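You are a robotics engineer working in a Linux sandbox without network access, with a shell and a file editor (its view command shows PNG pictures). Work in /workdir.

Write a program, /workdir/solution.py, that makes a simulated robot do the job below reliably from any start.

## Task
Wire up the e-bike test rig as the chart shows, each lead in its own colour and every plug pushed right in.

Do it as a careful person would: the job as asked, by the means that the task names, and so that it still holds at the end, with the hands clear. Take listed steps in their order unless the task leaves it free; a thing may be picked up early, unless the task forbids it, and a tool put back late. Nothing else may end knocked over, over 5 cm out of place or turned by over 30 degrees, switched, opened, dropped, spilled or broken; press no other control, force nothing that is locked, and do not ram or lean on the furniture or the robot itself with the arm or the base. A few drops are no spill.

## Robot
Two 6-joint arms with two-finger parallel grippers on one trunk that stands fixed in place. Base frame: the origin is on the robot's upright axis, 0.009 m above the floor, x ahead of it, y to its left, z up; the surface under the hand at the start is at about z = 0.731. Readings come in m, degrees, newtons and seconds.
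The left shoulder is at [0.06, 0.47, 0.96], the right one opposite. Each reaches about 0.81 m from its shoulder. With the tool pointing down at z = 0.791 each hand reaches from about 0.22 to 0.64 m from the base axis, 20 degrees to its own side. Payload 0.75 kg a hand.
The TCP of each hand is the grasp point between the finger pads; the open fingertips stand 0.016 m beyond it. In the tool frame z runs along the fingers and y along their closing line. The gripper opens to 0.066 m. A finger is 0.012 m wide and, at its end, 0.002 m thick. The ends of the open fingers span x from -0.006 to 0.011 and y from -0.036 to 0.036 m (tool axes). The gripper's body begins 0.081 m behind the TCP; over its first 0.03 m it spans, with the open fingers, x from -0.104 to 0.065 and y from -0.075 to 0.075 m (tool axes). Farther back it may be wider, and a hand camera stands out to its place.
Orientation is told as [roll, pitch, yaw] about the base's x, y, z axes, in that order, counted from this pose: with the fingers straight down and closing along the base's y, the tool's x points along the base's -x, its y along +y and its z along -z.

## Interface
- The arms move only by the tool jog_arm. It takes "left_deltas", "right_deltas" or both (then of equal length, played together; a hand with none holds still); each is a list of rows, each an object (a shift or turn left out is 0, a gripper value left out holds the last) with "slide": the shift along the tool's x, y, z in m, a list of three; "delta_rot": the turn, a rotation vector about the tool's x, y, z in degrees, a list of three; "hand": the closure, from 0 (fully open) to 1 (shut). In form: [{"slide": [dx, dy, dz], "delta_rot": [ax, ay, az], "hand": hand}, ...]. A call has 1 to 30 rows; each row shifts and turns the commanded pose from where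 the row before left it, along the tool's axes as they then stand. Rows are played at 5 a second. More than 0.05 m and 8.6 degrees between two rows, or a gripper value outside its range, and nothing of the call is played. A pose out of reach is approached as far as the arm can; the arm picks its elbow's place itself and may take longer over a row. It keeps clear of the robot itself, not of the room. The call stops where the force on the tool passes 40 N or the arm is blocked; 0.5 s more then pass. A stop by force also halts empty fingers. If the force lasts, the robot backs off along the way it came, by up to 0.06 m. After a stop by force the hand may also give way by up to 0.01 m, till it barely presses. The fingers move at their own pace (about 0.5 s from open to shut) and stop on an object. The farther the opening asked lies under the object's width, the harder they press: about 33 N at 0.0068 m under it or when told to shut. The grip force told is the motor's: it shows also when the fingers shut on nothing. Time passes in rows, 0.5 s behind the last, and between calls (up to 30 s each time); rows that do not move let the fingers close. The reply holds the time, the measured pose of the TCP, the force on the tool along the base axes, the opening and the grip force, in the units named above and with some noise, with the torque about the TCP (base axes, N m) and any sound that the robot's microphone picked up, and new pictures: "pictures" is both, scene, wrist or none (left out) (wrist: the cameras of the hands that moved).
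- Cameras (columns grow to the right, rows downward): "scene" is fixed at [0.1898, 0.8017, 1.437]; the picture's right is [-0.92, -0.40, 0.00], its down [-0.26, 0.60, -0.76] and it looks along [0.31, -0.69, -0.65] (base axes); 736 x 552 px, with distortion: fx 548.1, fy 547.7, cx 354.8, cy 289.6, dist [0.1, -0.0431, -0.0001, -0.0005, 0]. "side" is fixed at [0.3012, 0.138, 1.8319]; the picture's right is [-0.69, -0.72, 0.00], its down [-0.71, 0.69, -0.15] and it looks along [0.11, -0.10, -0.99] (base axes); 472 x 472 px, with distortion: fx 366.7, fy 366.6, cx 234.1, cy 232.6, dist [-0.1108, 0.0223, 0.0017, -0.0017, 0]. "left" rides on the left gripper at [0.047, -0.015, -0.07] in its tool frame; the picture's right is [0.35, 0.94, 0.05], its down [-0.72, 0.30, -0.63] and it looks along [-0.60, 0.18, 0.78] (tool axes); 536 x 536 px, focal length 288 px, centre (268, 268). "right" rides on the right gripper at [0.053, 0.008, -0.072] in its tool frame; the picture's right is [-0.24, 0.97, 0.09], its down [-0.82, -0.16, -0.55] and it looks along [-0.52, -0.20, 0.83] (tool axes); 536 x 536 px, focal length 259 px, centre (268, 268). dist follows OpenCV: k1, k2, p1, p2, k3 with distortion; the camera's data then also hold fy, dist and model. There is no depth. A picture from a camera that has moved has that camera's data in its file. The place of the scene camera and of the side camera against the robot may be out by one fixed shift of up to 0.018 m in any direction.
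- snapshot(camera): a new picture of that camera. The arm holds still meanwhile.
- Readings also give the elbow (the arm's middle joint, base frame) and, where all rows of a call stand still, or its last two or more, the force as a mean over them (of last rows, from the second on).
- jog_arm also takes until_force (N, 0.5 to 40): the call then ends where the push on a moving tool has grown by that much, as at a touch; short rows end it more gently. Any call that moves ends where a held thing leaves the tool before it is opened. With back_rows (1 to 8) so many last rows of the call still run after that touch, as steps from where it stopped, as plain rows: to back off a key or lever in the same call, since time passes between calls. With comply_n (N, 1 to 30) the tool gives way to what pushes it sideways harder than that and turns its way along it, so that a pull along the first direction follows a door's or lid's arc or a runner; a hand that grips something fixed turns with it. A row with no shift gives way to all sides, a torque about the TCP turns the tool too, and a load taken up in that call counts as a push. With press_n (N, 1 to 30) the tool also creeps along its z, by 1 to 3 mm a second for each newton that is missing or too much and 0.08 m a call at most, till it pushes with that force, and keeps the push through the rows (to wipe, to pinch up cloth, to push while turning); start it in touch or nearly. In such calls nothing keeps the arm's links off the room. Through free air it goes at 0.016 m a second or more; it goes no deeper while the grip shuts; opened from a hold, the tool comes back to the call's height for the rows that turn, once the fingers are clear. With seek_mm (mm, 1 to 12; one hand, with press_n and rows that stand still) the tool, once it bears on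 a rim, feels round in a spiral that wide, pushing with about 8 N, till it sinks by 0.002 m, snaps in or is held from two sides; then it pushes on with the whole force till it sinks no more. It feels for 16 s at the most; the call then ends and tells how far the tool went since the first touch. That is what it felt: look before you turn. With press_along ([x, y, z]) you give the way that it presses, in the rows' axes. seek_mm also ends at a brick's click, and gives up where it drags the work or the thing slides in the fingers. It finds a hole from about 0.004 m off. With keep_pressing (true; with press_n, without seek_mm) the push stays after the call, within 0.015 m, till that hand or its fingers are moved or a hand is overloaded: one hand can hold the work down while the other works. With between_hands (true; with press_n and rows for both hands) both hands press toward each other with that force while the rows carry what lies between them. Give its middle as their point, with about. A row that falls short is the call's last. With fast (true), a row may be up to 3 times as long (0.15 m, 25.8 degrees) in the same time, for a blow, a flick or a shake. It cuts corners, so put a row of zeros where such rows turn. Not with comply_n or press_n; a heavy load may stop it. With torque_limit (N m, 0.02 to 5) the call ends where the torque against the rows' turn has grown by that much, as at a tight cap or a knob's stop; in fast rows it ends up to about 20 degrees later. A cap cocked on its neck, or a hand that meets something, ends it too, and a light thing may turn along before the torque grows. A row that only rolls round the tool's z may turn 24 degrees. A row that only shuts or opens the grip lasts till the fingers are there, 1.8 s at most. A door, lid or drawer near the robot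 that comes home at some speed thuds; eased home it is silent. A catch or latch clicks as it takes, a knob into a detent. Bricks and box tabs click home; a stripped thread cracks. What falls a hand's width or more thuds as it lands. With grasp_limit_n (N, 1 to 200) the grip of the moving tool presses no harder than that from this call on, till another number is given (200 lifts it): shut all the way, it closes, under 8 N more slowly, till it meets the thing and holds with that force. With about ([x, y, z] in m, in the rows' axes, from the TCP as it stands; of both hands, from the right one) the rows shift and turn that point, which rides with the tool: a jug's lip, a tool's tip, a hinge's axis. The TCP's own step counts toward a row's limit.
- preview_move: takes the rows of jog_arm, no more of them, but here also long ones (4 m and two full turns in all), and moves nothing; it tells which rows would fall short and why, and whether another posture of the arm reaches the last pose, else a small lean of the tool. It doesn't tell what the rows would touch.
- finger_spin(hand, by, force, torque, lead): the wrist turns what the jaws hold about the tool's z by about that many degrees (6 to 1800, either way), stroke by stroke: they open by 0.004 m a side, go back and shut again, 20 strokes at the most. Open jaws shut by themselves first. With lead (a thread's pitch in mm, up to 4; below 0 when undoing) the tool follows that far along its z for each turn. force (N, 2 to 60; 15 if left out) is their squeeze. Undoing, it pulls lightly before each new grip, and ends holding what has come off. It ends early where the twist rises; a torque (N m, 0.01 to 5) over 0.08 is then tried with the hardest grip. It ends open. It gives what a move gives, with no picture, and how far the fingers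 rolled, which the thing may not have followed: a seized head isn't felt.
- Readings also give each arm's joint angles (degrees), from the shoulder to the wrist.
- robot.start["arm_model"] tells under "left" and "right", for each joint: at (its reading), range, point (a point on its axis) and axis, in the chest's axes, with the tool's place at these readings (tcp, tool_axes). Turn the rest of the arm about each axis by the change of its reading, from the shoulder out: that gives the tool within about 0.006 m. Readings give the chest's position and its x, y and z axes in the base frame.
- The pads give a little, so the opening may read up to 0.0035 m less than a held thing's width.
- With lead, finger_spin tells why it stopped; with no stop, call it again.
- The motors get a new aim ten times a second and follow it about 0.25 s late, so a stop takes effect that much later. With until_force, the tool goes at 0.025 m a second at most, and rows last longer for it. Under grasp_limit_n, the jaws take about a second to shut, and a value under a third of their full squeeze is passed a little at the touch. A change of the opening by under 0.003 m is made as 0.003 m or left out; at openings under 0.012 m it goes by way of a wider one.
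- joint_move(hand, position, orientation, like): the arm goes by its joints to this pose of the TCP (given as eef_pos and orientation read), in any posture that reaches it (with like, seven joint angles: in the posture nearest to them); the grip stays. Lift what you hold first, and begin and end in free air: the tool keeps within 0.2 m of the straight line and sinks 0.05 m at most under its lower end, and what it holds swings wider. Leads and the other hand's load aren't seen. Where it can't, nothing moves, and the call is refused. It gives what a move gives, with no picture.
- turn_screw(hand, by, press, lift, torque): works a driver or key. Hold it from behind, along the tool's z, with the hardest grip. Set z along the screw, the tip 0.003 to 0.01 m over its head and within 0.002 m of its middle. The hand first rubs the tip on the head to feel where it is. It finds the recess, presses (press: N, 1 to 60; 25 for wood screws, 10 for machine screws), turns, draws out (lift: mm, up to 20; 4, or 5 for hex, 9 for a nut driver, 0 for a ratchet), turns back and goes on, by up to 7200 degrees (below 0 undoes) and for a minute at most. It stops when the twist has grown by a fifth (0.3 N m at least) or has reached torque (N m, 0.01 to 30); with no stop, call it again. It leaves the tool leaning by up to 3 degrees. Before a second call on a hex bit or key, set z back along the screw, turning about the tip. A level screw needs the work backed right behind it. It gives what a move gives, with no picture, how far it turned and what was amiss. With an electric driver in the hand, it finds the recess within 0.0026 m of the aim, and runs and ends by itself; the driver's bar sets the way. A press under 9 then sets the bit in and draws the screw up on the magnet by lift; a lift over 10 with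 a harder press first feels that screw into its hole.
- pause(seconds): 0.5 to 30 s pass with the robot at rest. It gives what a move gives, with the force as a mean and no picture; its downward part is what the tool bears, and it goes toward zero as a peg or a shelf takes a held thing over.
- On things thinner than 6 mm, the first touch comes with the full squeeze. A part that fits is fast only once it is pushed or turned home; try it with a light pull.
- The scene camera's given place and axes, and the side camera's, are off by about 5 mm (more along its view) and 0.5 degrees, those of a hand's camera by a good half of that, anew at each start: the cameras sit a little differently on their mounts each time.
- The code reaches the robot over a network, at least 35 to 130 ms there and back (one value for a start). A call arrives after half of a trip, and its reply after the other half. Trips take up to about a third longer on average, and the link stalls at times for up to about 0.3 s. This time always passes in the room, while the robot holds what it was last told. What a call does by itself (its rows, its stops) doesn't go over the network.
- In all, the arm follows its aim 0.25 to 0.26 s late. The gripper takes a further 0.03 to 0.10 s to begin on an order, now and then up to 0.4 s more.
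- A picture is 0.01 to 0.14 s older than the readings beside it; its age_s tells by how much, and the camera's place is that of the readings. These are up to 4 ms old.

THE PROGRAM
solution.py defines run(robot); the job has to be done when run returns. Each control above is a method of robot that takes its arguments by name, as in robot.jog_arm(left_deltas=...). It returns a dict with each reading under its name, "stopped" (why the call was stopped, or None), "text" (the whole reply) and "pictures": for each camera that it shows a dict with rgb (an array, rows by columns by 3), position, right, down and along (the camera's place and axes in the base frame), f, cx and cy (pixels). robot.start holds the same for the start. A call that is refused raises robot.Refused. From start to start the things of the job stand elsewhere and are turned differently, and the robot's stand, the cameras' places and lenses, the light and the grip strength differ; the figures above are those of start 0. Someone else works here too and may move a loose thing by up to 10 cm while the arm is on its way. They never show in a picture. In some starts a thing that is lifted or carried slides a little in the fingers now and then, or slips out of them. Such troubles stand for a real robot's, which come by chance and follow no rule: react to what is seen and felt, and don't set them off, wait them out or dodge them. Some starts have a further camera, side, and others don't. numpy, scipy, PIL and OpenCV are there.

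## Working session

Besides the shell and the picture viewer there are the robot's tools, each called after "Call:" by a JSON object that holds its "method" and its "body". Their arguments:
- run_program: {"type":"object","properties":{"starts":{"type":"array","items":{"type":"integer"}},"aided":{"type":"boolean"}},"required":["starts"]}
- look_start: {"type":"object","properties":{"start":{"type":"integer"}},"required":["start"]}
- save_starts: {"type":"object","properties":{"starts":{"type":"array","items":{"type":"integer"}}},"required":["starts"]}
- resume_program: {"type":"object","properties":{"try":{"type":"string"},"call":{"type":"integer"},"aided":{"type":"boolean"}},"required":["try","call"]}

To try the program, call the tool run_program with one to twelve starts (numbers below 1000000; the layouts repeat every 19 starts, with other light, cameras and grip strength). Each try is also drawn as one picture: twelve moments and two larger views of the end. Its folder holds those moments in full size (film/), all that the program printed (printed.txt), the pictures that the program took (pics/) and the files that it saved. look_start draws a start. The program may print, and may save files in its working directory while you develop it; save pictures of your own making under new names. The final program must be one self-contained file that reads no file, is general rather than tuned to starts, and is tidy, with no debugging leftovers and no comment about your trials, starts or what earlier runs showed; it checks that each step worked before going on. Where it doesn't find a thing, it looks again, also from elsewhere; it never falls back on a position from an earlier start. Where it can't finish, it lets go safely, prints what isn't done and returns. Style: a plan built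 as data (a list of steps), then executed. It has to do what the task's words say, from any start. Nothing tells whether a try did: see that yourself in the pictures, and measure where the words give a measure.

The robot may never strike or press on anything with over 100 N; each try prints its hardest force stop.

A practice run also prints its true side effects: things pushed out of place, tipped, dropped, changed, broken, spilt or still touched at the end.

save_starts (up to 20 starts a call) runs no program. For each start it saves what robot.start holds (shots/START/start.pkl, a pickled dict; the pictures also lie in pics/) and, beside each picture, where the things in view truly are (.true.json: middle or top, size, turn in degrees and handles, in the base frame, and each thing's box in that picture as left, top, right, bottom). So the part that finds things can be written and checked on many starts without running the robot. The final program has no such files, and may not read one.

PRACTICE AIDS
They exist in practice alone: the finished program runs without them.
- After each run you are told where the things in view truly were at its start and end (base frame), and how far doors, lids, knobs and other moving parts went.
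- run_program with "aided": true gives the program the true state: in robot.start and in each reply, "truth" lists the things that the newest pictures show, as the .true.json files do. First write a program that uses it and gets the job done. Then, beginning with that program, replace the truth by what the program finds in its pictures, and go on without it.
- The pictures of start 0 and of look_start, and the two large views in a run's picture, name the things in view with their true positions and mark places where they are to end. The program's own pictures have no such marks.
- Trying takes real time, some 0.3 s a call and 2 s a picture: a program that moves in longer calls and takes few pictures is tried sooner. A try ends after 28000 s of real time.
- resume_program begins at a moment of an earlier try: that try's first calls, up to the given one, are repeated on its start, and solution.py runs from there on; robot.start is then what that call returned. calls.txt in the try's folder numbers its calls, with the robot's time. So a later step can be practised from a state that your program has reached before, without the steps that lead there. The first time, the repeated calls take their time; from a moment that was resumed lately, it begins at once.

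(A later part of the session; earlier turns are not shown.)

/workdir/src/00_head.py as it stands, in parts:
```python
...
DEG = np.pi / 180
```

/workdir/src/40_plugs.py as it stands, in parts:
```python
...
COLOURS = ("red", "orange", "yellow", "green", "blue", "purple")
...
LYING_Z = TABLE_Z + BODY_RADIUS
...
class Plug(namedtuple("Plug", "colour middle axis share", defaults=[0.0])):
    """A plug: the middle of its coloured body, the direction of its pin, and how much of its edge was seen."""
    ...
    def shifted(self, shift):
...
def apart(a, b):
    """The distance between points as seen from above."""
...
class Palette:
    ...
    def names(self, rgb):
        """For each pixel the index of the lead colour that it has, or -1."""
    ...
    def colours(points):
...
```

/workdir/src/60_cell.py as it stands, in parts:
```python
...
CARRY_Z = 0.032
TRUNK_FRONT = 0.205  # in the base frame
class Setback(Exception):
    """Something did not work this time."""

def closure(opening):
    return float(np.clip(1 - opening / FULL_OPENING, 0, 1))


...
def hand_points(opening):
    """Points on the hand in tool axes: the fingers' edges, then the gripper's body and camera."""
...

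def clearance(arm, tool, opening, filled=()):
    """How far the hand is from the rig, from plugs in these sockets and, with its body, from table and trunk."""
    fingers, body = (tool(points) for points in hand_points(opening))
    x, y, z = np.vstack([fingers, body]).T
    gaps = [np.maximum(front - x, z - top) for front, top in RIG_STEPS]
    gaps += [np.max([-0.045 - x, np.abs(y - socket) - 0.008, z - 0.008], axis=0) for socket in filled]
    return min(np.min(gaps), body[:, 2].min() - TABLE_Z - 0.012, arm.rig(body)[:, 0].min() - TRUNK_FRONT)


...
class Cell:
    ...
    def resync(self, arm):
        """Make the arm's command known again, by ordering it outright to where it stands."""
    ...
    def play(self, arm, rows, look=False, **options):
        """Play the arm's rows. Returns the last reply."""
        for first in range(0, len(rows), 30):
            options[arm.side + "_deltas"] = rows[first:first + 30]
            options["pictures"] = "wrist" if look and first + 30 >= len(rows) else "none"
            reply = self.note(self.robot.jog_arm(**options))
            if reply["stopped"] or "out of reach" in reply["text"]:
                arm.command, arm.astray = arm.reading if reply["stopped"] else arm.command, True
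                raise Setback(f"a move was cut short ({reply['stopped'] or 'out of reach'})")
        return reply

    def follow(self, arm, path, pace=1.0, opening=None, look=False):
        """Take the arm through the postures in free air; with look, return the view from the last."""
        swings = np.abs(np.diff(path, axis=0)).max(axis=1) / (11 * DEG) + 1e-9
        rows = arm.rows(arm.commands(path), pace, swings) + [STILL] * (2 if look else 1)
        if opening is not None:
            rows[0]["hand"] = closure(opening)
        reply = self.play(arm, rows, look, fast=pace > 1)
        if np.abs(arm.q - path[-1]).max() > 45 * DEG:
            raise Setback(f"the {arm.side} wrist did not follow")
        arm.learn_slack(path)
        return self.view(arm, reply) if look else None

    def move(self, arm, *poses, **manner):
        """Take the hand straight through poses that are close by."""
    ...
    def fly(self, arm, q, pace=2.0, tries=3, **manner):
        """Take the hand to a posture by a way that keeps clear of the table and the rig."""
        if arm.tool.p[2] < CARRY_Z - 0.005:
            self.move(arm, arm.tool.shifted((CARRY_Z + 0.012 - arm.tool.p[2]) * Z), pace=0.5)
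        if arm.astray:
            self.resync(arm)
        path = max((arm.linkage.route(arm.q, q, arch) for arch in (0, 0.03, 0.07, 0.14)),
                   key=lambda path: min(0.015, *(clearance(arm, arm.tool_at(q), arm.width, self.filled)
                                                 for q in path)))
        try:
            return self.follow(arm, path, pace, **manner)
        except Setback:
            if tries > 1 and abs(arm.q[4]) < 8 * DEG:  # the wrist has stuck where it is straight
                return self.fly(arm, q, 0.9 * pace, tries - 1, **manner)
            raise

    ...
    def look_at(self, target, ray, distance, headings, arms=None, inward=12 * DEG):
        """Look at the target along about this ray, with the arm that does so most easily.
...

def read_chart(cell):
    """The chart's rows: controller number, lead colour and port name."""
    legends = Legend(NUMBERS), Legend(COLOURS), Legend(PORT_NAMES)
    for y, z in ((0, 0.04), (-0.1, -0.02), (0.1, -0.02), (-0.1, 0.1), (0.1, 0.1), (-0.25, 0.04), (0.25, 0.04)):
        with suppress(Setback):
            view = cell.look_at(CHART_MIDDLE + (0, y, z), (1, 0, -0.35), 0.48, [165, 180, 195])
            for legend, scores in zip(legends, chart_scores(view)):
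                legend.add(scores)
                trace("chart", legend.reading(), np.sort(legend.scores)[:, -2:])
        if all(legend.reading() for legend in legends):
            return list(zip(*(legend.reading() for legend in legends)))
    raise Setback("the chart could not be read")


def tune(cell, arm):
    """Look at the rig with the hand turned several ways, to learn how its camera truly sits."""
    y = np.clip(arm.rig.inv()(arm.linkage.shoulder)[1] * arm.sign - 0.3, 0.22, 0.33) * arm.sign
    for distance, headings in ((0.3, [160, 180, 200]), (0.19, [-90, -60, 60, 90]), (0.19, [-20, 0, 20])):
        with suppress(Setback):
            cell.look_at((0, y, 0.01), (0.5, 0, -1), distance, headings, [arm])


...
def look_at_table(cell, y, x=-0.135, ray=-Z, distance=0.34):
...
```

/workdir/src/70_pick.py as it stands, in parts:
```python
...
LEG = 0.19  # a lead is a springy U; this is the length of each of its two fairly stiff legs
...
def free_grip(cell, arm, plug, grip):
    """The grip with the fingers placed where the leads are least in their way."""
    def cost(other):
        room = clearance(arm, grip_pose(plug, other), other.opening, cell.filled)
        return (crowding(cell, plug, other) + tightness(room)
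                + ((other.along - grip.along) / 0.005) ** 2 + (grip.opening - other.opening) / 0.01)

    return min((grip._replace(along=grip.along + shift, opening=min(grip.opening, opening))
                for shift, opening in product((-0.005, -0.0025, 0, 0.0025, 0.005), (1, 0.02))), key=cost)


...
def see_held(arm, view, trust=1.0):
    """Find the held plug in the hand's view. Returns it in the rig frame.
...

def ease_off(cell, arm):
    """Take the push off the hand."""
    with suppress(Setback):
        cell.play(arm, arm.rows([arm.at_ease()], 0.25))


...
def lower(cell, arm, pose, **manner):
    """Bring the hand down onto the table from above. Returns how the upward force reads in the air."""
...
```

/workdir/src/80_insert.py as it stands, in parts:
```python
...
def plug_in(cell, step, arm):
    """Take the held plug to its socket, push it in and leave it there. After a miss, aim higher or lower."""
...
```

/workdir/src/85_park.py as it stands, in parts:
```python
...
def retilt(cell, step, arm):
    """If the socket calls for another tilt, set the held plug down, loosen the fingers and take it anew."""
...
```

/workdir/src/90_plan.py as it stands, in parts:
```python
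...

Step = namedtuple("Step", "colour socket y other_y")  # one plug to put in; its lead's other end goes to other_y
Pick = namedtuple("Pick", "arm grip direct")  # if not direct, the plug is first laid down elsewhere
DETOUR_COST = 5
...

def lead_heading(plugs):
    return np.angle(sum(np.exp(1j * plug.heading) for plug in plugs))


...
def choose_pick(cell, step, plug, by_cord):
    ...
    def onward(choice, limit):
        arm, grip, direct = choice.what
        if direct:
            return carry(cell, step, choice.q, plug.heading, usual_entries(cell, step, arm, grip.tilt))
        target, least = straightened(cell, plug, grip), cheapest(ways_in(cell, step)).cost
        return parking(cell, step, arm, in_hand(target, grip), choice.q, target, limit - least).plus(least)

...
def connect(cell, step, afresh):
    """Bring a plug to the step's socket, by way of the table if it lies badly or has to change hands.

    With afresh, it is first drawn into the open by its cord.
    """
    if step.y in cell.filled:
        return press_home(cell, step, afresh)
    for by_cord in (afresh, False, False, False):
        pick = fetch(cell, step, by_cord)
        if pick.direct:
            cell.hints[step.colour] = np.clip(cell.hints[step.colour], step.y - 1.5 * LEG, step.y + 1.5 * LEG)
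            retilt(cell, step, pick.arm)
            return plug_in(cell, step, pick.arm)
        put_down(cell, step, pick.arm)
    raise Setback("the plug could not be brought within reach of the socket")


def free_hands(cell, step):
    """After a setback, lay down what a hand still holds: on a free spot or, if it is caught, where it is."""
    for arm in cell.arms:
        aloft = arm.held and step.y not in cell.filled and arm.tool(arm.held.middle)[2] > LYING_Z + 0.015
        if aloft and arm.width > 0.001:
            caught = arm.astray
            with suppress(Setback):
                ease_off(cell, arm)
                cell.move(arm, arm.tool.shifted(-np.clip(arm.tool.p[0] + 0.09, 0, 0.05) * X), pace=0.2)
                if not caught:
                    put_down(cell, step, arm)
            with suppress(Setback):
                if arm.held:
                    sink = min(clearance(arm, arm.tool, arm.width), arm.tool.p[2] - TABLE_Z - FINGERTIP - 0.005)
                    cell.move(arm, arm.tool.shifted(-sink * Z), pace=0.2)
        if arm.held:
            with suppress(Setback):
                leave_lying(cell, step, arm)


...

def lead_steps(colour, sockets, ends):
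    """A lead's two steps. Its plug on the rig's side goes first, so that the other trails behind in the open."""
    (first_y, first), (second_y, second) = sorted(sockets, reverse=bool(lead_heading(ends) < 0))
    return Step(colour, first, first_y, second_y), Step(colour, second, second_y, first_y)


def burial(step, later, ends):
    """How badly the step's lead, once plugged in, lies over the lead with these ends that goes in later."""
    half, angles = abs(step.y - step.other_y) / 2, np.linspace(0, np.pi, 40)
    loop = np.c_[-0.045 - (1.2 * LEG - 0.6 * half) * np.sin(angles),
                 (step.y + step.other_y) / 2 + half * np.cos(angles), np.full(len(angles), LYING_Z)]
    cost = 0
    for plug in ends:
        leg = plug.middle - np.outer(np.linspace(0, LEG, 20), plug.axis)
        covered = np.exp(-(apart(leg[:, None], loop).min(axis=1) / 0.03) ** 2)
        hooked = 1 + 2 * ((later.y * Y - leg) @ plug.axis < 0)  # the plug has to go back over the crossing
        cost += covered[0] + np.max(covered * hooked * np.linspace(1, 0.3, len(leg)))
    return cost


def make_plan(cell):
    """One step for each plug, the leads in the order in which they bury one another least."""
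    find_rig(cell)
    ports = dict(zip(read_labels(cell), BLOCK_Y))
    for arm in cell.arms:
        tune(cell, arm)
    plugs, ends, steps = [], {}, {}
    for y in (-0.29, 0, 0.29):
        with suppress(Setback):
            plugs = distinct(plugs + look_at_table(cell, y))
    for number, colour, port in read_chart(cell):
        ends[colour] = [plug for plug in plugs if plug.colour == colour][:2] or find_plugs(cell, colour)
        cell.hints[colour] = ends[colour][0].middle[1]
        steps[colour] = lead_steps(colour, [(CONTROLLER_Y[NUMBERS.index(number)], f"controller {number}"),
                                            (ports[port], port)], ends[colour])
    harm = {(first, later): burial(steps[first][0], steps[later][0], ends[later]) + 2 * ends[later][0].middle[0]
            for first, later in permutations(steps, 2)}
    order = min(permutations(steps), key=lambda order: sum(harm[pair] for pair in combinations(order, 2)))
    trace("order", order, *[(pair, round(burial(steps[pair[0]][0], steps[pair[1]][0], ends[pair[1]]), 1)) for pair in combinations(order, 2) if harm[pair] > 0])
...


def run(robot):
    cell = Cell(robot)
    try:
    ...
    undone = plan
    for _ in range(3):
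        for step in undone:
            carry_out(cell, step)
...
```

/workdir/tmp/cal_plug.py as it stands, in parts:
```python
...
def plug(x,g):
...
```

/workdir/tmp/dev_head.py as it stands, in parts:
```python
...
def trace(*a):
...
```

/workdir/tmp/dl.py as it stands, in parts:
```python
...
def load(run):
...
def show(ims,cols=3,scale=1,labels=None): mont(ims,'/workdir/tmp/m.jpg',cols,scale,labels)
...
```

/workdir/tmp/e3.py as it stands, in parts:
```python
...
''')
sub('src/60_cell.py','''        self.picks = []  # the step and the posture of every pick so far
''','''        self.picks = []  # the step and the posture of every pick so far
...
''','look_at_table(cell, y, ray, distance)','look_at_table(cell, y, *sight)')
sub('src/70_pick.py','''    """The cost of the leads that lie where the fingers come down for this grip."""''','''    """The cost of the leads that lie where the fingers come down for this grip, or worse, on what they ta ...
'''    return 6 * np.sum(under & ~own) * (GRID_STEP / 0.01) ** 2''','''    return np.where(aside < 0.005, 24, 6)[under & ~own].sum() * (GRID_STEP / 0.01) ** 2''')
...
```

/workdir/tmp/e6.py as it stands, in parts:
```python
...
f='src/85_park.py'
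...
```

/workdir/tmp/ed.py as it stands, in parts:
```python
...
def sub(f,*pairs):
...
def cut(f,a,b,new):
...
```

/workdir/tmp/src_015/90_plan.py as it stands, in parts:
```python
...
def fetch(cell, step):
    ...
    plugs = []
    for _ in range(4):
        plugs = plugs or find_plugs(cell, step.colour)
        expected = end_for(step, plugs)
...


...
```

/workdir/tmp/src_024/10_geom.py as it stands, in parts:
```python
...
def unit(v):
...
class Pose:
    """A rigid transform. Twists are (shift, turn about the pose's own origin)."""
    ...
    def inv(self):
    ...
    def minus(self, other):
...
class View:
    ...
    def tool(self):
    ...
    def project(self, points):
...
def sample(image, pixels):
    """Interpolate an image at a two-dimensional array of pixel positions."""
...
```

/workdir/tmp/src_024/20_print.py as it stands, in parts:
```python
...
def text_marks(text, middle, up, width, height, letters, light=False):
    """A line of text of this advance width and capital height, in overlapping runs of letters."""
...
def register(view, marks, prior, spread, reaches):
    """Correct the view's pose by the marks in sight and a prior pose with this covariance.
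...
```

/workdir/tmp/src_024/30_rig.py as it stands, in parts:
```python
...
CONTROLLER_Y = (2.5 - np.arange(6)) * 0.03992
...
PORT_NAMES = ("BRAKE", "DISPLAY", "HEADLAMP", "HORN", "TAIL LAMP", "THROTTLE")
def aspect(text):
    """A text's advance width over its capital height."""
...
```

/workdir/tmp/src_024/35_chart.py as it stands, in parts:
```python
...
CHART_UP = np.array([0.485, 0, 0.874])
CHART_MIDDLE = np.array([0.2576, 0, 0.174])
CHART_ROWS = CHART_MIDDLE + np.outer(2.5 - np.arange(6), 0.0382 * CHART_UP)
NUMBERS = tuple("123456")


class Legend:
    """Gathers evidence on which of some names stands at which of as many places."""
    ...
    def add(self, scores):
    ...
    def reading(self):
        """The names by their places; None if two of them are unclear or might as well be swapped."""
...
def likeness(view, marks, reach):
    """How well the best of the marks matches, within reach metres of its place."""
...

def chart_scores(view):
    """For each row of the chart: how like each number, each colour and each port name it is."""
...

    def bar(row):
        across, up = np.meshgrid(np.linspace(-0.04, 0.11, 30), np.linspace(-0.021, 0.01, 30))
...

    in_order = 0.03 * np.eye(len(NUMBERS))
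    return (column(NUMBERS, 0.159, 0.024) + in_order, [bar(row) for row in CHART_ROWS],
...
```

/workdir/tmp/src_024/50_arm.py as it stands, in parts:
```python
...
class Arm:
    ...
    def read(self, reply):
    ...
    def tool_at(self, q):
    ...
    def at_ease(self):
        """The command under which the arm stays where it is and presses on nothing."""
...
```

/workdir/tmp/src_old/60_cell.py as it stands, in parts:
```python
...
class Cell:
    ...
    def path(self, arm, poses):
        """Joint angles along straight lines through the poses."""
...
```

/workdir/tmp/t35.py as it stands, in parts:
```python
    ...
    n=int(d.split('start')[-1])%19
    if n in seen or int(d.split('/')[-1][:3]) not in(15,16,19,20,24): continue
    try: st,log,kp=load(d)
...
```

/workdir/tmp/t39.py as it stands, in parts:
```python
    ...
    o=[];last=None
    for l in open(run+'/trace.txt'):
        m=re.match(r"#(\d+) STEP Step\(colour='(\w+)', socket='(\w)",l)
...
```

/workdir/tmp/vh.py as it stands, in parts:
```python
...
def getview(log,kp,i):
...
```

```bash
cd /workdir/tmp; cat > t40.py <<'E'
from dl import *
np.set_printoptions(precision=1)
rows=[]
for run in ('025_start8','025_start11','025_start12'):
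    st,log,kp=load(run); seqs=[]
    for k in sorted((k for k in kp if k[0] in('flex','flex0')),key=lambda k:(k[1],k[0]=='flex0')):
        side='left' if ('left',k[1]) in kp else 'right'
        if (side,k[1]) not in kp: continue
        p,R,q,rigR,F,held,y=kp[k]; held=Plug(*held); tool=Pose(p,R); seat=Pose(*kp['looks',k[1]][:2]); vt=Pose(*kp[side,k[1]])@seat.inv()
        d=(k[1],side,tool(held.middle)-y*Y,vt(held.middle)-y*Y,rigR.T@F,q[0]/DEG,vt.minus(tool)[3:]/DEG)
        if k[0]=='flex0': seqs.append([d])
        else: seqs[-1].append(d)
    for s in seqs:
        if len(s)<3: continue
        off=s[0][3]-s[0][2]; e=s[-1]; m=[x for x in s[1:] if x[4][0]>-9] or [s[1]]; m=m[-1]
        print(run[-2:],s[0][0],e[1][0],'q0 %4.0f'%e[5],'mouth: read',(m[2]+off)*1e3+[24,0,0],'cam-read',(m[3]-m[2]-off)*1e3,'| end F',e[4].round(),'read',(e[2]+off)*1e3+[24,0,0],'cam-read',(e[3]-e[2]-off)*1e3)
E
python3 t40.py | sed -E 's/ +/ /g; s/\[ /[/g' | head -40
```

```text
t8 68 l q0 -33 mouth: read [3.5 0.3 -0.6] cam-read [-0.6 0. 1. ] | end F [-18. -0. -3.] read [9.2 0.5 -0.9] cam-read [-0.5 -0.1 0.4]
t8 104 l q0 -24 mouth: read [2.4 -0.7 -0.7] cam-read [-0.2 -0. 0.5] | end F [-18. -2. -0.] read [10.1 0.1 -0.2] cam-read [-0.4 0. 0.5]
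t8 141 r q0 32 mouth: read [1.1 0.4 -0.2] cam-read [-0.1 -0.4 0.4] | end F [-31. -2. 6.] read [10.7 -0.7 -0.3] cam-read [-0.6 0.8 0.7]
t8 205 r q0 53 mouth: read [1. 0.9 0.4] cam-read [0.1 0.2 0.1] | end F [-28. -14. 7.] read [7.4 0.5 -1.6] cam-read [-0.1 1.3 -0.3]
t8 299 l q0 -43 mouth: read [2.8 -0. -0.2] cam-read [0.1 -0.3 0. ] | end F [-23. 4. 1.] read [10.3 0.2 -1. ] cam-read [0.1 -0.4 0.4]
t8 365 r q0 39 mouth: read [3. 0.3 -0.6] cam-read [0.1 0.3 0.3] | end F [-28. -5. 4.] read [9.9 -0.6 -0.6] cam-read [0.2 1.1 -0.1]
t8 436 r q0 47 mouth: read [2.7 -0.3 -0.8] cam-read [-0.5 0.3 0.4] | end F [-16. -5. 4.] read [9.9 -0.5 0.4] cam-read [-0.4 0.7 -0. ]
t8 471 l q0 -51 mouth: read [0.2 -0.1 0.5] cam-read [0. 0.1 0.1] | end F [-21. 10. 3.] read [6.2 -0.2 -0.7] cam-read [-0.1 -0.2 0.3]
t8 508 l q0 -44 mouth: read [1.8 -0.9 -0.3] cam-read [0.2 -0.1 -0. ] | end F [-23. 6. 2.] read [6.8 0. -0.6] cam-read [-0.1 -0.2 -0.1]
t8 545 l q0 -11 mouth: read [2.7 0.7 -0. ] cam-read [-0.2 -0.2 0.3] | end F [-13. -0. 1.] read [8.4 -0. -0.6] cam-read [-0.2 -0. 0.2]
t8 613 l q0 -2 mouth: read [2.9 0.3 -0.2] cam-read [0.2 -1.1 -0. ] | end F [-22. 2. 2.] read [10.4 0.8 -0.6] cam-read [-0.2 -1. 0.2]
t8 647 l q0 -36 mouth: read [2.4 -0.2 -0. ] cam-read [-0.3 0. 0.4] | end F [-24. 2. 0.] read [10.4 0.3 -0.9] cam-read [-0.3 0. 0.4]
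11 37 r q0 -3 mouth: read [2.5 0.1 -0.5] cam-read [0.2 0. -0.3] | end F [-24. 1. 2.] read [8.4 -0.3 0.2] cam-read [-0.1 0.3 -0.1]
11 78 r q0 44 mouth: read [2.5 0.4 -0.6] cam-read [0.2 0. -0.2] | end F [-18. -3. 3.] read [6.4 0.6 -0.2] cam-read [0.2 -0.6 -0.1]
11 133 r q0 32 mouth: read [1.9 0.6 0.4] cam-read [-0.2 -0. 0.2] | end F [-22. -2. 1.] read [10.2 0.4 0.1] cam-read [-0.4 -0.5 0.2]
11 173 r q0 39 mouth: read [1.2 0.3 -0.3] cam-read [-0.1 -0. 0.1] | end F [-12. -4. 4.] read [7.8 0.1 -0.2] cam-read [-0.2 -0.1 -0.2]
11 206 r q0 50 mouth: read [3.9 0.9 -0.8] cam-read [-0. 0. 0.] | end F [-12. -0. -1.] read [8.7 1.7 -0.2] cam-read [-0. 0. 0.]
11 244 l q0 -46 mouth: read [3.9 0.4 -0. ] cam-read [-0.1 -0.4 0.3] | end F [-23. 7. 4.] read [10.4 0.5 -0.1] cam-read [-0.3 -0.7 0.5]
11 317 r q0 45 mouth: read [1.2 0.2 2.1] cam-read [-0.1 0.3 0.1] | end F [-18. 3. -1.] read [2.3 -0. 0.7] cam-read [-0.1 0.3 0.1]
11 381 r q0 47 mouth: read [6.5 0.7 1.1] cam-read [-0. -0.4 -0. ] | end F [-27. -2. 2.] read [11.1 1.5 -0.1] cam-read [0.1 -1.1 0.1]
12 32 r q0 54 mouth: read [3. 0.4 -0.3] cam-read [-0.1 0.2 0.1] | end F [-14. -8. 1.] read [8.7 0.6 -1.3] cam-read [-1.2 0.2 0.8]
12 62 l q0 -42 mouth: read [2. -0.1 -0.1] cam-read [-0.1 -0.2 0. ] | end F [-21. -0. -2.] read [10.1 -0.3 -0. ] cam-read [-0. 0.1 -0.3]
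12 99 r q0 16 mouth: read [2.9 0.4 -0.2] cam-read [-0.4 0.3 0.8] | end F [-14. -2. 4.] read [10.1 -0. -0.2] cam-read [0.2 0.1 0.3]
12 134 r q0 46 mouth: read [1.8 1. -0.2] cam-read [0.2 0.1 0.3] | end F [-19. -8. 4.] read [10.6 -0. -0.7] cam-read [-0.6 0.5 0.2]
12 169 r q0 53 mouth: read [3.1 0.3 -1.1] cam-read [0.2 0.4 0.4] | end F [-13. -6. 0.] read [5.9 -0.4 -1.4] cam-read [-0.1 0.5 0.6]
12 209 r q0 28 mouth: read [1.2 0.3 -0.1] cam-read [-0. 0.1 0.2] | end F [-14. -1. -3.] read [8.4 -0. -1. ] cam-read [-0.2 0.1 0.4]
12 272 r q0 34 mouth: read [1.7 -0.1 -0.4] cam-read [-0.3 0. -1.1] | end F [-24. -5. 5.] read [10.1 -0.1 0.7] cam-read [-0.1 0.2 0.1]
12 310 r q0 45 mouth: read [2.3 0.4 -0.5] cam-read [-0. 0.4 0.1] | end F [-16. -1. -6.] read [10.7 -0.4 -1.5] cam-read [-0.4 0.6 0.3]
12 361 l q0 -56 mouth: read [0.8 0.2 -0.3] cam-read [-0.5 -0.2 0.3] | end F [-27. 14. 6.] read [10.8 -1.4 -0.4] cam-read [-0.6 0.3 -0.4]
12 397 l q0 -33 mouth: read [2.1 -0.1 -0.6] cam-read [-0.2 0.1 0.3] | end F [-19. 2. 4.] read [8.1 0.1 1. ] cam-read [-0.6 0.1 0.2]
12 452 l q0 -21 mouth: read [2.2 -0.8 0.2] cam-read [-0.2 0.3 0.4] | end F [-23. 1. 5.] read [11.1 -0.2 0.4] cam-read [-0.4 0.4 0.6]
12 676 r q0 17 mouth: read [10. 0.5 -0.3] cam-read [0.1 -0. -0.1] | end F [-32. -0. 7.] read [11. -0.1 -0.8] cam-read [-0.4 0. 0.2]
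12 700 r q0 47 mouth: read [10.7 0.2 -1.9] cam-read [-0.5 0.1 0.6] | end F [-31. -10. 7.] read [10.8 0.4 -2.4] cam-read [-0.4 0.1 1.1]
12 801 l q0 -56 mouth: read [2.8 -0.4 -0.1] cam-read [-0.4 0.3 -0.1] | end F [-20. 6. 6.] read [5.8 -0. 0. ] cam-read [-0.4 0.3 -0.1]
```

```bash
cd /workdir/tmp; cat st.py; sed -n '/^class Palette/,/^def top_view/p' ../src/40_plugs.py | head -75; grep -n "^def \|^class \|^[A-Z_, ]* = " ../src/40_plugs.py | cut -c1-150
```

```text
from vh import *
S_._TRACE[0]=open('/dev/null','w')
class R:
    Refused=Exception
def cell_at(st,log,kp,i):
    k=max(k[1] for k in kp if k[0]=='state' and k[1]<=i)
    r=R();r.start=dict(st);r.start.update(log[i-1][2])
    cell=load_state(r,kp['state',k])[0]
    for j in range(max(1,i-25),i+1):
        if ('loose',j) in kp: loose_plugs(cell,fullview(cell,log,kp,j))
    return cell
def fullview(cell,log,kp,i):
    return getview(log,kp,i)
class Palette:
    """Learns how a camera shows the grey table and the plugs on it."""

    def __init__(self):
        self.greys, self.counts = [], np.full(360, 0.01)
        self.white, self.hues = np.ones(3, np.float32), HUES

    def learn(self, view):
        pixels = view.project(GRID)
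        top, shown = sample(view.rgb, pixels) + 1, OPEN_TABLE & view.inside(pixels) & past_fingers(view, GRID)
        if shown.mean() < 0.02:
            return
        self.greys.append(np.median(top[shown] / top[shown].mean(axis=1, keepdims=True), axis=0))
        self.white = np.median(self.greys, axis=0)
        hues = hues_of(top / self.white, 0.55)
        bodies = cv2.erode(np.uint8(shown & np.isfinite(hues)), disc(9)) > 0
        self.counts += np.histogram(hues[bodies], 360, (0, 360))[0] / max(bodies.sum() / 300, 1)
        drifts = np.arange(-13, 14)
        options = HUES + np.outer(drifts, HUE_DRIFT)
        support = np.exp(-(hue_gaps(options, np.arange(360) + 0.5) / 7) ** 2) @ self.counts
        self.hues = options[np.argmax(np.sqrt(support[:, HUE_DRIFT > 0]).sum(axis=1) * (1 - (drifts / 30) ** 2))]

    def names(self, rgb):
        """For each pixel the index of the lead colour that it has, or -1."""
        gaps = hue_gaps(hues_of(rgb), self.hues)
        return np.where(gaps.min(-1) < 36, gaps.argmin(-1), -1)


def chroma_of(view, plug):
    """How strongly each pixel has the plug's own colour, and not that of another lead."""
    index = COLOURS.index(plug.colour)
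    body = view.colours(plug.middle + np.outer(np.linspace(-0.012, 0.012, 15), plug.axis))
    body = body[view.palette.names(body) == index]
    if not len(body):
        return np.zeros_like(view.grey)
    own = unit(np.median(body - body.mean(axis=1, keepdims=True), axis=0))
    leeway = np.tan(np.sort(hue_gaps(HUES[index], HUES))[1] * DEG / 2)
    strength, stray = view.rgb @ own, np.abs(view.rgb @ np.cross(own, unit(np.ones(3))))
    return np.float32(strength - np.clip(4 * (stray - leeway * strength - 3), 0, np.maximum(strength, 0)))


def outline(view, plug):
    """Points round the body's outline in this view, and the outline's normals in the picture."""
    side = unit(np.cross(plug.axis, plug.middle - view.pose.p))
    angles = np.linspace(0, 2 * np.pi, 40, endpoint=False)[:, None]
    ring = np.cos(angles) * side + np.sin(angles) * np.cross(plug.axis, side)
    points = np.vstack([plug.middle + plug.axis * end * (BODY_LENGTH / 2 - cut)
                        + ring * (BODY_RADIUS - BODY_CHAMFER + cut)
                        for end in (-1, 1) for cut in (0, BODY_CHAMFER)])
    hull = cv2.convexHull(np.float32(view.project(points)), returnPoints=False).ravel()
    points = points[np.r_[hull, hull[0]]]
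    edges = np.diff(view.project(points), axis=0)
    along = np.r_[0, np.cumsum(np.linalg.norm(edges, axis=1))]
    places = np.interp((np.arange(72) + 0.5) / 72 * along[-1], along, np.arange(len(along)))
    i, part = places.astype(int), places[:, None] % 1
    return points[i] * (1 - part) + points[i + 1] * part, unit(edges[i, ::-1] * (1, -1))


def upper_edges(view, plug):
    """Like outline, but along the near rims of the body's ends, whose curves tell its pitch."""
    side = unit(np.cross(plug.axis, plug.middle - view.pose.p))
    angles = np.linspace(-1.05, 1.05, 20)[:, None]
    rim = (np.sin(angles) * side + np.cos(angles) * np.cross(plug.axis, side)) * (BODY_RADIUS - 0.0004)
    flank = np.linspace(1, -1, 20)[:, None] * plug.axis * (BODY_LENGTH / 2 - BODY_CHAMFER)
    end, flanks = plug.axis * BODY_LENGTH / 2, side * BODY_RADIUS
    lines = plug.middle + np.array([end + rim, flanks + flank, rim[::-1] - end, -flanks - flank])
    normals = unit(np.gradient(view.project(lines), axis=1)[..., ::-1] * (-1, 1))
    return lines.reshape(-1, 3), normals.reshape(-1, 2)


def find_edges(chroma, pixels, normals, reach):
    """How far along each normal the colour ends, and whether it ends clearly there."""
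    steps = np.arange(-2 * reach - 5, 2 * reach + 6) / 2
    profile = sample(chroma, pixels[:, None] + steps[:, None] * normals[:, None])
    inner, outer = np.maximum(profile[:, :-6], 0), np.maximum(profile[:, 6:], 0)
5:COLOURS = ("red", "orange", "yellow", "green", "blue", "purple")
6:HUES = np.array([2, 25, 49, 126, 223, 284])  # degrees
7:HUE_DRIFT = np.array([1, 0.6, 0.35, 0, 0, 0])  # cameras differ most in their reds
8:BODY_LENGTH, BODY_RADIUS, BODY_CHAMFER = 0.0281, 0.0065, 0.001
9:PIN_LENGTH, BOOT_LENGTH = 0.010, 0.010
10:LYING_Z = TABLE_Z + BODY_RADIUS
11:GRID_STEP = 0.001
12:GRID = (-0.34, -0.5, LYING_Z) + GRID_STEP * np.dstack([*np.mgrid[:340, :1000], np.zeros((340, 1000))])
15:def from_edge(points):
20:OPEN_TABLE = (from_edge(GRID) > 0) & (GRID[..., 0] < -0.02)
23:class Plug(namedtuple("Plug", "colour middle axis share", defaults=[0.0])):
45:def direction(heading):
49:def apart(a, b):
54:def clearest(plugs):
58:def distinct(plugs):
67:def on_grid(image, points):
72:def plugged(colour, y, depth=PIN_LENGTH):
77:def hues_of(rgb, least_saturation=0.42):
83:def hue_gaps(hues, others):
87:class Palette:
115:def chroma_of(view, plug):
128:def outline(view, plug):
145:def upper_edges(view, plug):
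157:def find_edges(chroma, pixels, normals, reach):
171:def fit_plug(view, plug, spread, reach, edges=outline):
190:        J = np.c_[by_shift, by_shift[:, 1:] * levers[:, :1] - by_shift[:, :1] * levers[:, 1:]]
200:def top_view(view):
207:def disc(width):
211:def lying_plugs(view, names, light):
228:def past_fingers(view, points):
234:def plausible(view, plug):
253:def rough_plugs(colour, points, mask, light):
277:def fit_lying(view, rough):
```

```bash
cd /workdir/tmp; cat > v41.py <<'E'
from st import *
import re
ims=[];lab=[];n=0
for d in sorted(glob.glob('/workdir/runs/02[045]*')):
    st,log,kp=load(d); L=open(d+'/trace.txt').read().split('\n')
    for l in L:
        if ' entry ' in l:
            i=int(l.split()[0][1:])
            if ('plug',i) not in kp: continue
            v=getview(log,kp,i); p=Plug(*kp['plug',i]); n+=1
            side=unit(np.cross(p.axis,p.middle-v.pose.p))
            pts=p.middle+np.linspace(-0.024,0.014,39)[:,None,None]*p.axis+np.linspace(-0.003,0.003,5)[:,None]*side
            nm=v.palette.names(sample(v.rgb,v.project(pts))); f=((nm>=0)&(nm!=COLOURS.index(p.colour))).mean(axis=1)
            if f.sum()>1.5:
                c=v.project(p.middle).astype(int); im=np.pad(bgr(v.rgb),((130,130),(130,130),(0,0)))
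                ims.append(im[c[1]:c[1]+260,c[0]:c[0]+260].copy()); lab.append(f'{d[-9:]} {i} {f[10:].sum():.0f}+{f[:10].sum():.0f}')
print(n,len(ims)); show(ims[:20],5,1,lab[:20])
E
python3 v41.py
```

```text
129 3
```

View /workdir/tmp/m.jpg

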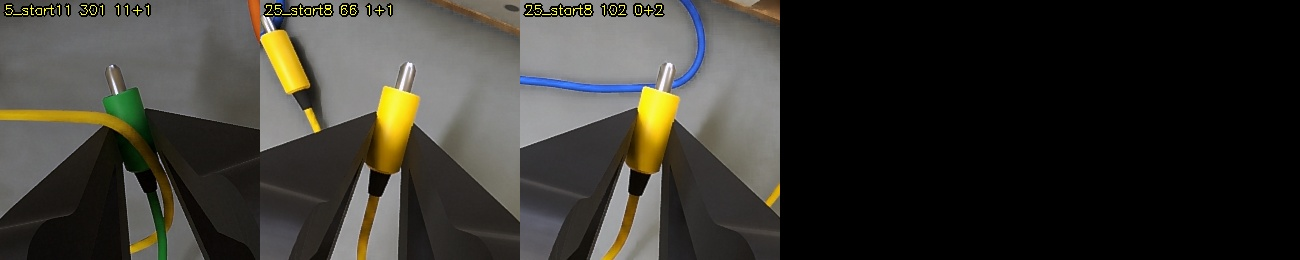

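```bash
cd /workdir; rm -rf tmp/src_025; cp -r src tmp/src_025; cat tmp/ed.py; cd tmp; python3 - <<'E'
from ed import *
import os
os.chdir('/workdir')
sub('src/60_cell.py',
'''                arm.command, arm.astray = arm.reading if reply["stopped"] else arm.command, True
''','''                arm.command, arm.astray = arm.reading if reply["stopped"] else arm.at_ease(), True
''',
'''        if np.abs(arm.q - path[-1]).max() > 45 * DEG:
            raise Setback(f"the {arm.side} wrist did not follow")
''','''        miss = np.linalg.norm(arm.tool.p - arm.tool_at(path[-1]).p)
        if miss > 0.04 or np.abs(arm.q - path[-1]).max() > 45 * DEG:
            self.resync(arm)
            raise Setback(f"the {arm.side} arm did not follow")
''',
'''        if arm.tool.p[2] < CARRY_Z - 0.005:
            self.move(arm, arm.tool.shifted((CARRY_Z + 0.012 - arm.tool.p[2]) * Z), pace=0.5)
''','''        if arm.tool.p[2] < CARRY_Z - 0.005:
            lift = (CARRY_Z + 0.012 - arm.tool.p[2]) * Z - min(from_trunk(arm, arm.tool), 0) * X
            self.move(arm, arm.tool.shifted(lift), pace=0.5)
''',
'''def clearance(arm, tool, opening, filled=()):
''','''def from_trunk(arm, tool):
    return (arm.rig @ tool)(hand_points(0)[1])[:, 0].min() - TRUNK_FRONT


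def clearance(arm, tool, opening, filled=()):
''',
"arm.rig(body)[:, 0].min() - TRUNK_FRONT)","from_trunk(arm, tool))")
E
grep -n "astray" ../src/*
```

```text
import os;os.chdir('/workdir')
def sub(f,*pairs):
    s=open(f).read()
    for a,b in zip(pairs[::2],pairs[1::2]):
        assert s.count(a)==1,(f,a,s.count(a));s=s.replace(a,b)
    open(f,'w').write(s)
def cut(f,a,b,new):
    s=open(f).read();i=s.index(a);j=s.index(b,i) if b else len(s);open(f,'w').write(s[:i]+new+s[j:])
../src/50_arm.py:173:        self.astray = True  # the command is not known exactly
../src/60_cell.py:84:            arm.command, arm.astray = pose, False
../src/60_cell.py:93:                arm.command, arm.astray = arm.reading if reply["stopped"] else arm.at_ease(), True
../src/60_cell.py:129:        if arm.astray:
../src/80_insert.py:134:        if arm.astray:
../src/90_plan.py:114:            caught = arm.astray
```

```bash
cd /workdir/tmp; python3 - <<'E'
from ed import *
sub('src/60_cell.py',
'''            self.resync(arm)
            raise Setback(f"the {arm.side} arm did not follow")
''','''            arm.command, arm.astray = arm.at_ease(), True
            self.resync(arm)
            raise Snag(f"the {arm.side} arm did not follow")
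''',
'''raise Setback(f"a move was cut short''','''raise Snag(f"a move was cut short''',
'''def closure(opening):''','''class Snag(Setback):
    """The hand was held up on its way."""


def closure(opening):''')
cut('src/60_cell.py','def read_chart(cell):','def tune(','''def read_chart(cell):
    """The lead colour and the port name for each of the controller's sockets."""
    legends = Legend(COLOURS), Legend(PORT_NAMES)
    for y, up in ((0.02, 0.02), (0.02, -0.05), (0.02, 0.08), (-0.08, 0), (0.12, 0), (-0.08, 0.08), (0.12, -0.08)):
        with suppress(Setback):
            view = cell.look_at(CHART_MIDDLE + y * Y + up * CHART_UP, (1, 0, -0.35), 0.48, [165, 180, 195])
            for legend, scores in zip(legends, chart_scores(view)):
                legend.add(scores)
                trace("chart", legend.reading(), np.sort(legend.scores)[:, -2:])
        if all(legend.reading() for legend in legends):
            return list(zip(*(legend.reading() for legend in legends)))
    raise Setback("the chart could not be read")


''')
cut('src/35_chart.py','def chart_scores(view):','    def bar(row):','''def chart_marks(text, middle, height):
    width = min(0.119, height * aspect(text))
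    return text_marks(text, middle, CHART_UP, width, width / aspect(text), len(text), light=True)


def chart_scores(view):
    """For the chart's rows, if their numbers are found: how like each colour and each port name they are."""
''')
cut('src/35_chart.py','    in_order = 0.03',None,'''    numbers = [mark for k, row in enumerate(CHART_ROWS, 1) for mark in chart_marks(str(k), row + 0.159 * Y, 0.024)]
    agree, _ = register(view, numbers, view.pose, np.diag([0.015] * 3 + [0.03] * 3) ** 2, (40, 6))
    if agree >= 3:
        yield [bar(row) for row in CHART_ROWS]
        yield [[likeness(view, chart_marks(name, row - 0.13 * Y, 0.02), 0.016) for name in PORT_NAMES]
               for row in CHART_ROWS]
''')
sub('src/35_chart.py','NUMBERS = tuple("123456")\n','')
sub('src/90_plan.py',
'    for number, colour, port in read_chart(cell):','    for k, (colour, port) in enumerate(read_chart(cell)):',
'''        steps[colour] = lead_steps(colour, [(CONTROLLER_Y[NUMBERS.index(number)], f"controller {number}"),
                                            (ports[port], port)], ends[colour])
''','''        steps[colour] = lead_steps(ends[colour], (CONTROLLER_Y[k], f"controller {k + 1}"), (ports[port], port))
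''',
'def lead_steps(colour, sockets, ends):','def lead_steps(ends, *sockets):',
'    return Step(colour, first, first_y, second_y), Step(colour, second, second_y, first_y)',
'    return Step(ends[0].colour, first, first_y, second_y), Step(ends[0].colour, second, second_y, first_y)',
'def free_hands(cell, step):','def free_hands(cell, step, caught):',
'            caught = arm.astray\n','',
'            free_hands(cell, step)','            free_hands(cell, step, caught=isinstance(setback, Snag))',
'''            if direct:
                see_held(arm, view)
''','''            if direct and entangled(view, see_held(arm, view)):
                raise Snag("another lead is caught in the fingers")
''')
sub('src/70_pick.py','def ease_off(cell, arm):','''def entangled(view, plug):
    """Whether another lead runs over the held plug's body."""
    names = view.palette.names(view.colours(plug.middle + np.outer(np.linspace(-0.014, 0.014, 28), plug.axis)))
    return np.mean((names >= 0) & (names != COLOURS.index(plug.colour))) > 0.14


def ease_off(cell, arm):''')
E
grep -n "NUMBERS" ../src/*; sed -n '/^def text_marks/,/^def /p' ../src/20_print.py | head -24; cd ..; ./mk.sh tmp/full.py; cd tmp; cat > t30.py <<'E'
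from st import *
np.set_printoptions(precision=2)
for d in sorted(glob.glob('/workdir/runs/'+sys.argv[1])):
    ids=sorted({int(l.split()[0][1:]) for l in open(d+'/trace.txt') if ' chart ' in l})
    if not ids: continue
    st,log,kp=load(d)
    for i in ids[:int(sys.argv[2])]:
        v=getview(log,kp,i);o=[];p0=v.pose
        for names,sc in zip((COLOURS,PORT_NAMES),chart_scores(v)):
            L=Legend(names);L.add(sc);_,p=linear_sum_assignment(L.scores,maximize=True);c=L.scores[:,p];lo=np.diag(c)[:,None]-c+np.eye(6)
            o.append(f"{''.join(n[0] for n in L.reading() or '------')} {np.diag(c)} {(lo+lo.T).min():.2f}")
        print(d[-11:],i,*o)
E
python3 t30.py '02[045]*' 3
```

```text
def text_marks(text, middle, up, width, height, letters, light=False):
    """A line of text of this advance width and capital height, in overlapping runs of letters."""
    ink, pen = lettering(text)
    column = -Y * width / (pen[-1] - pen[0])
    marks = []
    for i in range(max(1, len(text) - letters + 1)):
        first, last = pen[i] - 10, pen[min(i + letters, len(text))] + 10
        if " " not in (text[i], text[i:i + letters][-1]):
            marks.append(Mark(middle + column * (first + last - ink.shape[1]) / 2,
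                              column * (last - first), -up * height * ink.shape[0] / 100,
                              ink[:, first:last] * (1 if light else -1)))
    return marks


def disc_mark(middle, diameter):
/020_start0 9 yrpgob [0.99 0.99 0.96 0.98 1.   1.  ] 0.64 HBTDTH [0.84 0.94 0.91 0.93 0.94 0.  ] 0.39
020_start20 7 yrpgob [1.   1.   0.97 0.96 1.   1.  ] 0.75 HBTDTH [0.86 0.91 0.93 0.94 0.96 0.85] 0.78
020_start38 7 yrpgob [0.97 0.89 1.   0.96 0.98 0.99] 0.43 HBTDTH [0.87 0.91 0.87 0.92 0.93 0.91] 0.81
/020_start7 8 yrpgob [1.   0.92 0.88 0.98 0.98 0.73] 0.74 HBTDTH [0.91 0.95 0.95 0.96 0.96 0.86] 0.81
/020_start7 9
/020_start7 10 yrpgob [1.   0.92 0.89 0.98 0.98 0.92] 0.74 HBTDTH [0.92 0.83 0.81 0.95 0.94 0.85] 0.66
024_start20 18 yrpgob [0.99 0.99 0.95 0.96 1.   1.  ] 0.78 HBTDTH [0.87 0.91 0.92 0.94 0.96 0.86] 0.78
024_start38 18 yrpgob [0.97 0.9  0.99 0.94 0.98 0.99] 0.46 HBTDTH [0.88 0.92 0.87 0.94 0.96 0.91] 0.83
/024_start8 20 yrpgob [1.   0.92 0.89 0.98 1.   0.62] 0.81 ------ [0.95 0.95 0.94 0.96 0.   0.  ] 0.00
/024_start8 21 yrpgob [1.   0.93 0.88 0.98 0.99 0.99] 0.79 HBTDTH [0.89 0.93 0.94 0.95 0.96 0.86] 0.80
/024_start9 20 yrpgob [1.   1.   0.96 0.99 1.   1.  ] 0.67 HBTDTH [0.92 0.94 0.93 0.94 0.93 0.87] 0.82
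025_start11 24 yrpgob [0.97 0.96 0.97 0.94 0.98 0.99] 0.61 HBTDTH [0.92 0.96 0.96 0.95 0.92 0.85] 0.79
025_start12 20 yrpgob [0.99 1.   0.94 1.   1.   1.  ] 0.68 HBTDTH [0.9  0.95 0.94 0.95 0.94 0.88] 0.80
025_start14 24 yrpgob [0.98 0.97 0.94 0.97 0.98 0.23] 0.61 HBTDTH [0.91 0.94 0.93 0.95 0.93 0.93] 0.82
025_start14 25
025_start14 26 yrpgob [0.98 0.96 0.95 0.97 0.99 0.99] 0.60 HBTDTH [0.86 0.82 0.89 0.92 0.93 0.96] 0.73
/025_start8 20 yrpgob [1.   0.92 0.89 0.98 1.   0.56] 0.81 ------ [0.95 0.94 0.94 0.96 0.   0.  ] 0.00
/025_start8 21 yrpgob [1.   0.93 0.88 0.98 0.99 0.98] 0.79 HBTDTH [0.9  0.91 0.95 0.96 0.96 0.87] 0.77
```

```bash
cd /workdir/tmp; python3 - <<'E'
from ed import *
cut('src/90_plan.py','def burial(','def make_plan(','''def burial(step, later, ends):
    """How badly the step's lead, once plugged in, lies over the lead with these ends that goes in later.

    Over a plug it is in the fingers' way; a cord that has to go to the rig's other side may catch on it.
    """
    half, angles = abs(step.y - step.other_y) / 2, np.linspace(0, np.pi, 40)
    loop = np.c_[-0.045 - (1.2 * LEG - 0.6 * half) * np.sin(angles),
                 step.middle + half * np.cos(angles), np.full(len(angles), LYING_Z)]
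    drag = 2 if step.middle * later.middle < 0 else 0.3
    cost = 0
    for plug in ends:
        leg = plug.middle - np.outer(np.linspace(0, LEG, 20), plug.axis)
        covered = np.exp(-(apart(leg[:, None], loop).min(axis=1) / 0.03) ** 2)
        cost += covered[0] + drag * np.max(covered * np.linspace(1, 0.3, len(leg)))
    return cost


''')
sub('src/90_plan.py',
'''Step = namedtuple("Step", "colour socket y other_y")  # one plug to put in; its lead's other end goes to other_y
''','',
'''def lead_heading(plugs):''','''class Step(namedtuple("Step", "colour socket y other_y")):
    """One plug to put into the socket at y. Its lead's other end goes to other_y."""

    @property
    def middle(self):
        return (self.y + self.other_y) / 2


def lead_heading(plugs):''')
E
cd ..; ./mk.sh tmp/full.py; cd tmp; sed -i 's/lead_steps(c,\[(CONTROLLER_Y\[a\],..),(BLOCK_Y\[b\],..)\],ends\[c\])/lead_steps(ends[c],(CONTROLLER_Y[a],""),(BLOCK_Y[b],""))/; s/(15,16,19,20,24)/(15,16,19,20,24,25)/' t35.py; python3 t35.py | cut -c1-290
```

```text
8 old pbygor py3.2 po0.4 bo0.4 | new ypobgr po0.4 | y(-10,4,128)2 p(-8,-26,-88)2 o(-26,-4,120)2 b(-9,36,116)2 g(-24,29,83)2 r(-27,-37,-78)2
12 old ybporg yb0.6 bo0.3 br1.3 po1.1 pr0.5 or0.8 | new ybropg yb0.6 br1.3 bo0.3 op0.7 | y(-12,4,82)2 b(-17,39,81)2 r(-26,-34,-90)2 o(-16,-6,85)1 p(-15,-25,-55)1 g(-27,41,90)2
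11 old byporg by0.9 br2.5 yo5.6 pr2.3 or3.5 | new boyrpg by0.9 br2.5 oy1.7 or3.5 op0.6 | b(-3,37,86)2 o(-19,11,96)2 y(-13,4,118)2 r(-22,-27,-100)2 p(-13,-38,-105)2 g(-24,34,66)2
9 old pbygro py2.2 pr0.7 by2.7 go0.3 | new ybrpog yb0.4 rg0.3 | y(-12,-3,92)2 b(-6,40,85)2 r(-21,-40,-104)2 p(-5,-36,-95)2 o(-26,4,98)2 g(-20,36,111)2
0 old byporg by2.3 br1.5 yo2.2 pr1.7 or2.4 | new ybrpog yb1.2 yo2.2 br1.5 | y(-12,2,89)2 b(-5,34,65)2 r(-20,-34,-110)2 p(-16,-40,-95)2 o(-21,10,75)1 g(-26,33,63)2
1 old byprog by0.9 br3.1 bo0.3 pr4.4 po0.5 | new byropg by0.9 br3.1 bo0.3 op0.4 | b(-12,37,91)2 y(-16,9,71)2 r(-13,-24,-86)2 o(-18,0,108)2 p(-16,-41,-82)2 g(-22,40,108)2
7 old ypborg yb0.7 yo5.2 po0.3 pr0.6 br2.1 or2.6 | new oybrpg oy2.9 or2.6 op1.6 yb0.7 br2.1 | o(-14,11,103)2 y(-7,1,86)2 b(-6,35,60)2 r(-23,-27,-77)2 p(-10,-32,-88)2 g(-25,39,82)2
18 old gbypro gb0.9 gy0.6 by0.3 br2.4 pr1.9 | new bygrpo by0.3 br2.4 yg0.4 | b(-12,35,73)1 y(-10,8,62)2 g(-12,28,94)2 r(-20,-28,-108)2 p(-18,-38,-104)2 o(-27,-3,78)2
15 old ypborg yb2.4 | new byprog by1.6 | b(-8,28,115)2 y(-5,6,86)2 p(-12,-37,-62)2 r(-26,-35,-63)2 o(-25,3,79)2 g(-27,35,92)2
16 old pyborg py5.9 pr1.6 yb2.0 yo5.5 br1.4 or1.9 | new oybrpg oy2.9 or1.9 op2.5 yb2.0 br1.4 | o(-15,12,63)2 y(-7,1,106)2 b(-16,31,103)2 r(-26,-33,-113)2 p(-10,-35,-107)2 g(-22,35,98)2
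10 old ypborg yb2.1 yo5.5 pr2.7 br2.3 or4.3 rg0.4 | new boygrp by1.2 br2.3 oy1.7 or4.3 op2.0 | b(-13,31,77)2 o(-21,12,96)2 y(-8,9,80)2 g(-19,32,100)2 r(-22,-27,-114)2 p(-6,-33,-80)2
4 old ypbrog yb2.8 br0.9 | new byprog br0.9 | b(-21,25,84)2 y(-9,12,65)2 p(-11,-39,-109)2 r(-22,-31,-65)2 o(-20,4,67)2 g(-25,35,75)2
3 old pbygor py2.3 po0.4 pr1.3 br2.4 yg0.4 go2.0 or3.1 | new byrpog br2.4 bp0.3 yg0.4 rg1.5 po0.4 | b(-11,37,101)2 y(-7,13,103)2 r(-22,-27,-86)2 p(-1,-23,-87)2 o(-22,2,101)2 g(-14,28,79)2
13 old byoprg by2.0 br0.9 yo5.4 op1.1 | new boyprg by2.0 br0.9 oy2.3 op1.1 | b(-5,34,94)2 o(-18,10,96)2 y(-17,2,110)2 p(-14,-33,-46)2 r(-23,-31,-88)1 g(-25,35,-79)1
```

```bash
cd /workdir/tmp; python3 - <<'E'
from ed import *
sub('src/70_pick.py',
'''    return min((grip._replace(along=grip.along + shift, opening=min(grip.opening, opening))
                for shift, opening in product((-0.005, -0.0025, 0, 0.0025, 0.005), (1, 0.02))), key=cost)
''','''    openings = (min(grip.opening, 0.02), grip.opening, grip.opening + 0.006 * (abs(grip.roll) < 12 * DEG))
    return min((grip._replace(along=grip.along + shift, opening=opening)
                for shift, opening in product((-0.005, -0.0025, 0, 0.0025, 0.005), openings)), key=cost)
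''')
sub('src/90_plan.py',
'''            retilt(cell, step, pick.arm)
            return plug_in(cell, step, pick.arm)
''','''            retilt(cell, step, pick.arm)
            plug_in(cell, step, pick.arm)
            if step.other_y in cell.filled:
                look_at_table(cell, step.middle)
            return
''',
'    for _ in range(3):\n        for step in undone','    for _ in range(4):\n        for step in undone')
E
cd ..; ./mk.sh tmp/full.py; python3 - <<'E'
import json,glob,numpy as np,os
o=[]
for d in sorted(glob.glob('/workdir/shots/*'),key=lambda d:int(d.split('/')[-1])):
    f=glob.glob(d+'/pics/*scene*.true.json') or glob.glob(d+'/*scene*.true.json')
    if not f: continue
    t=json.load(open(f[0])); t=t if isinstance(t,list) else t.get('things',t)
    r=[x for x in t if 'controller' in x['name'].lower() or 'rig' in x['name'].lower()]
    if r: p=r[0].get('middle') or r[0].get('top'); o.append(f"{d.split('/')[-1]}:({p[0]:.2f},{p[1]:.2f})")
print(' '.join(o))
E
```

```text
(no output)
```

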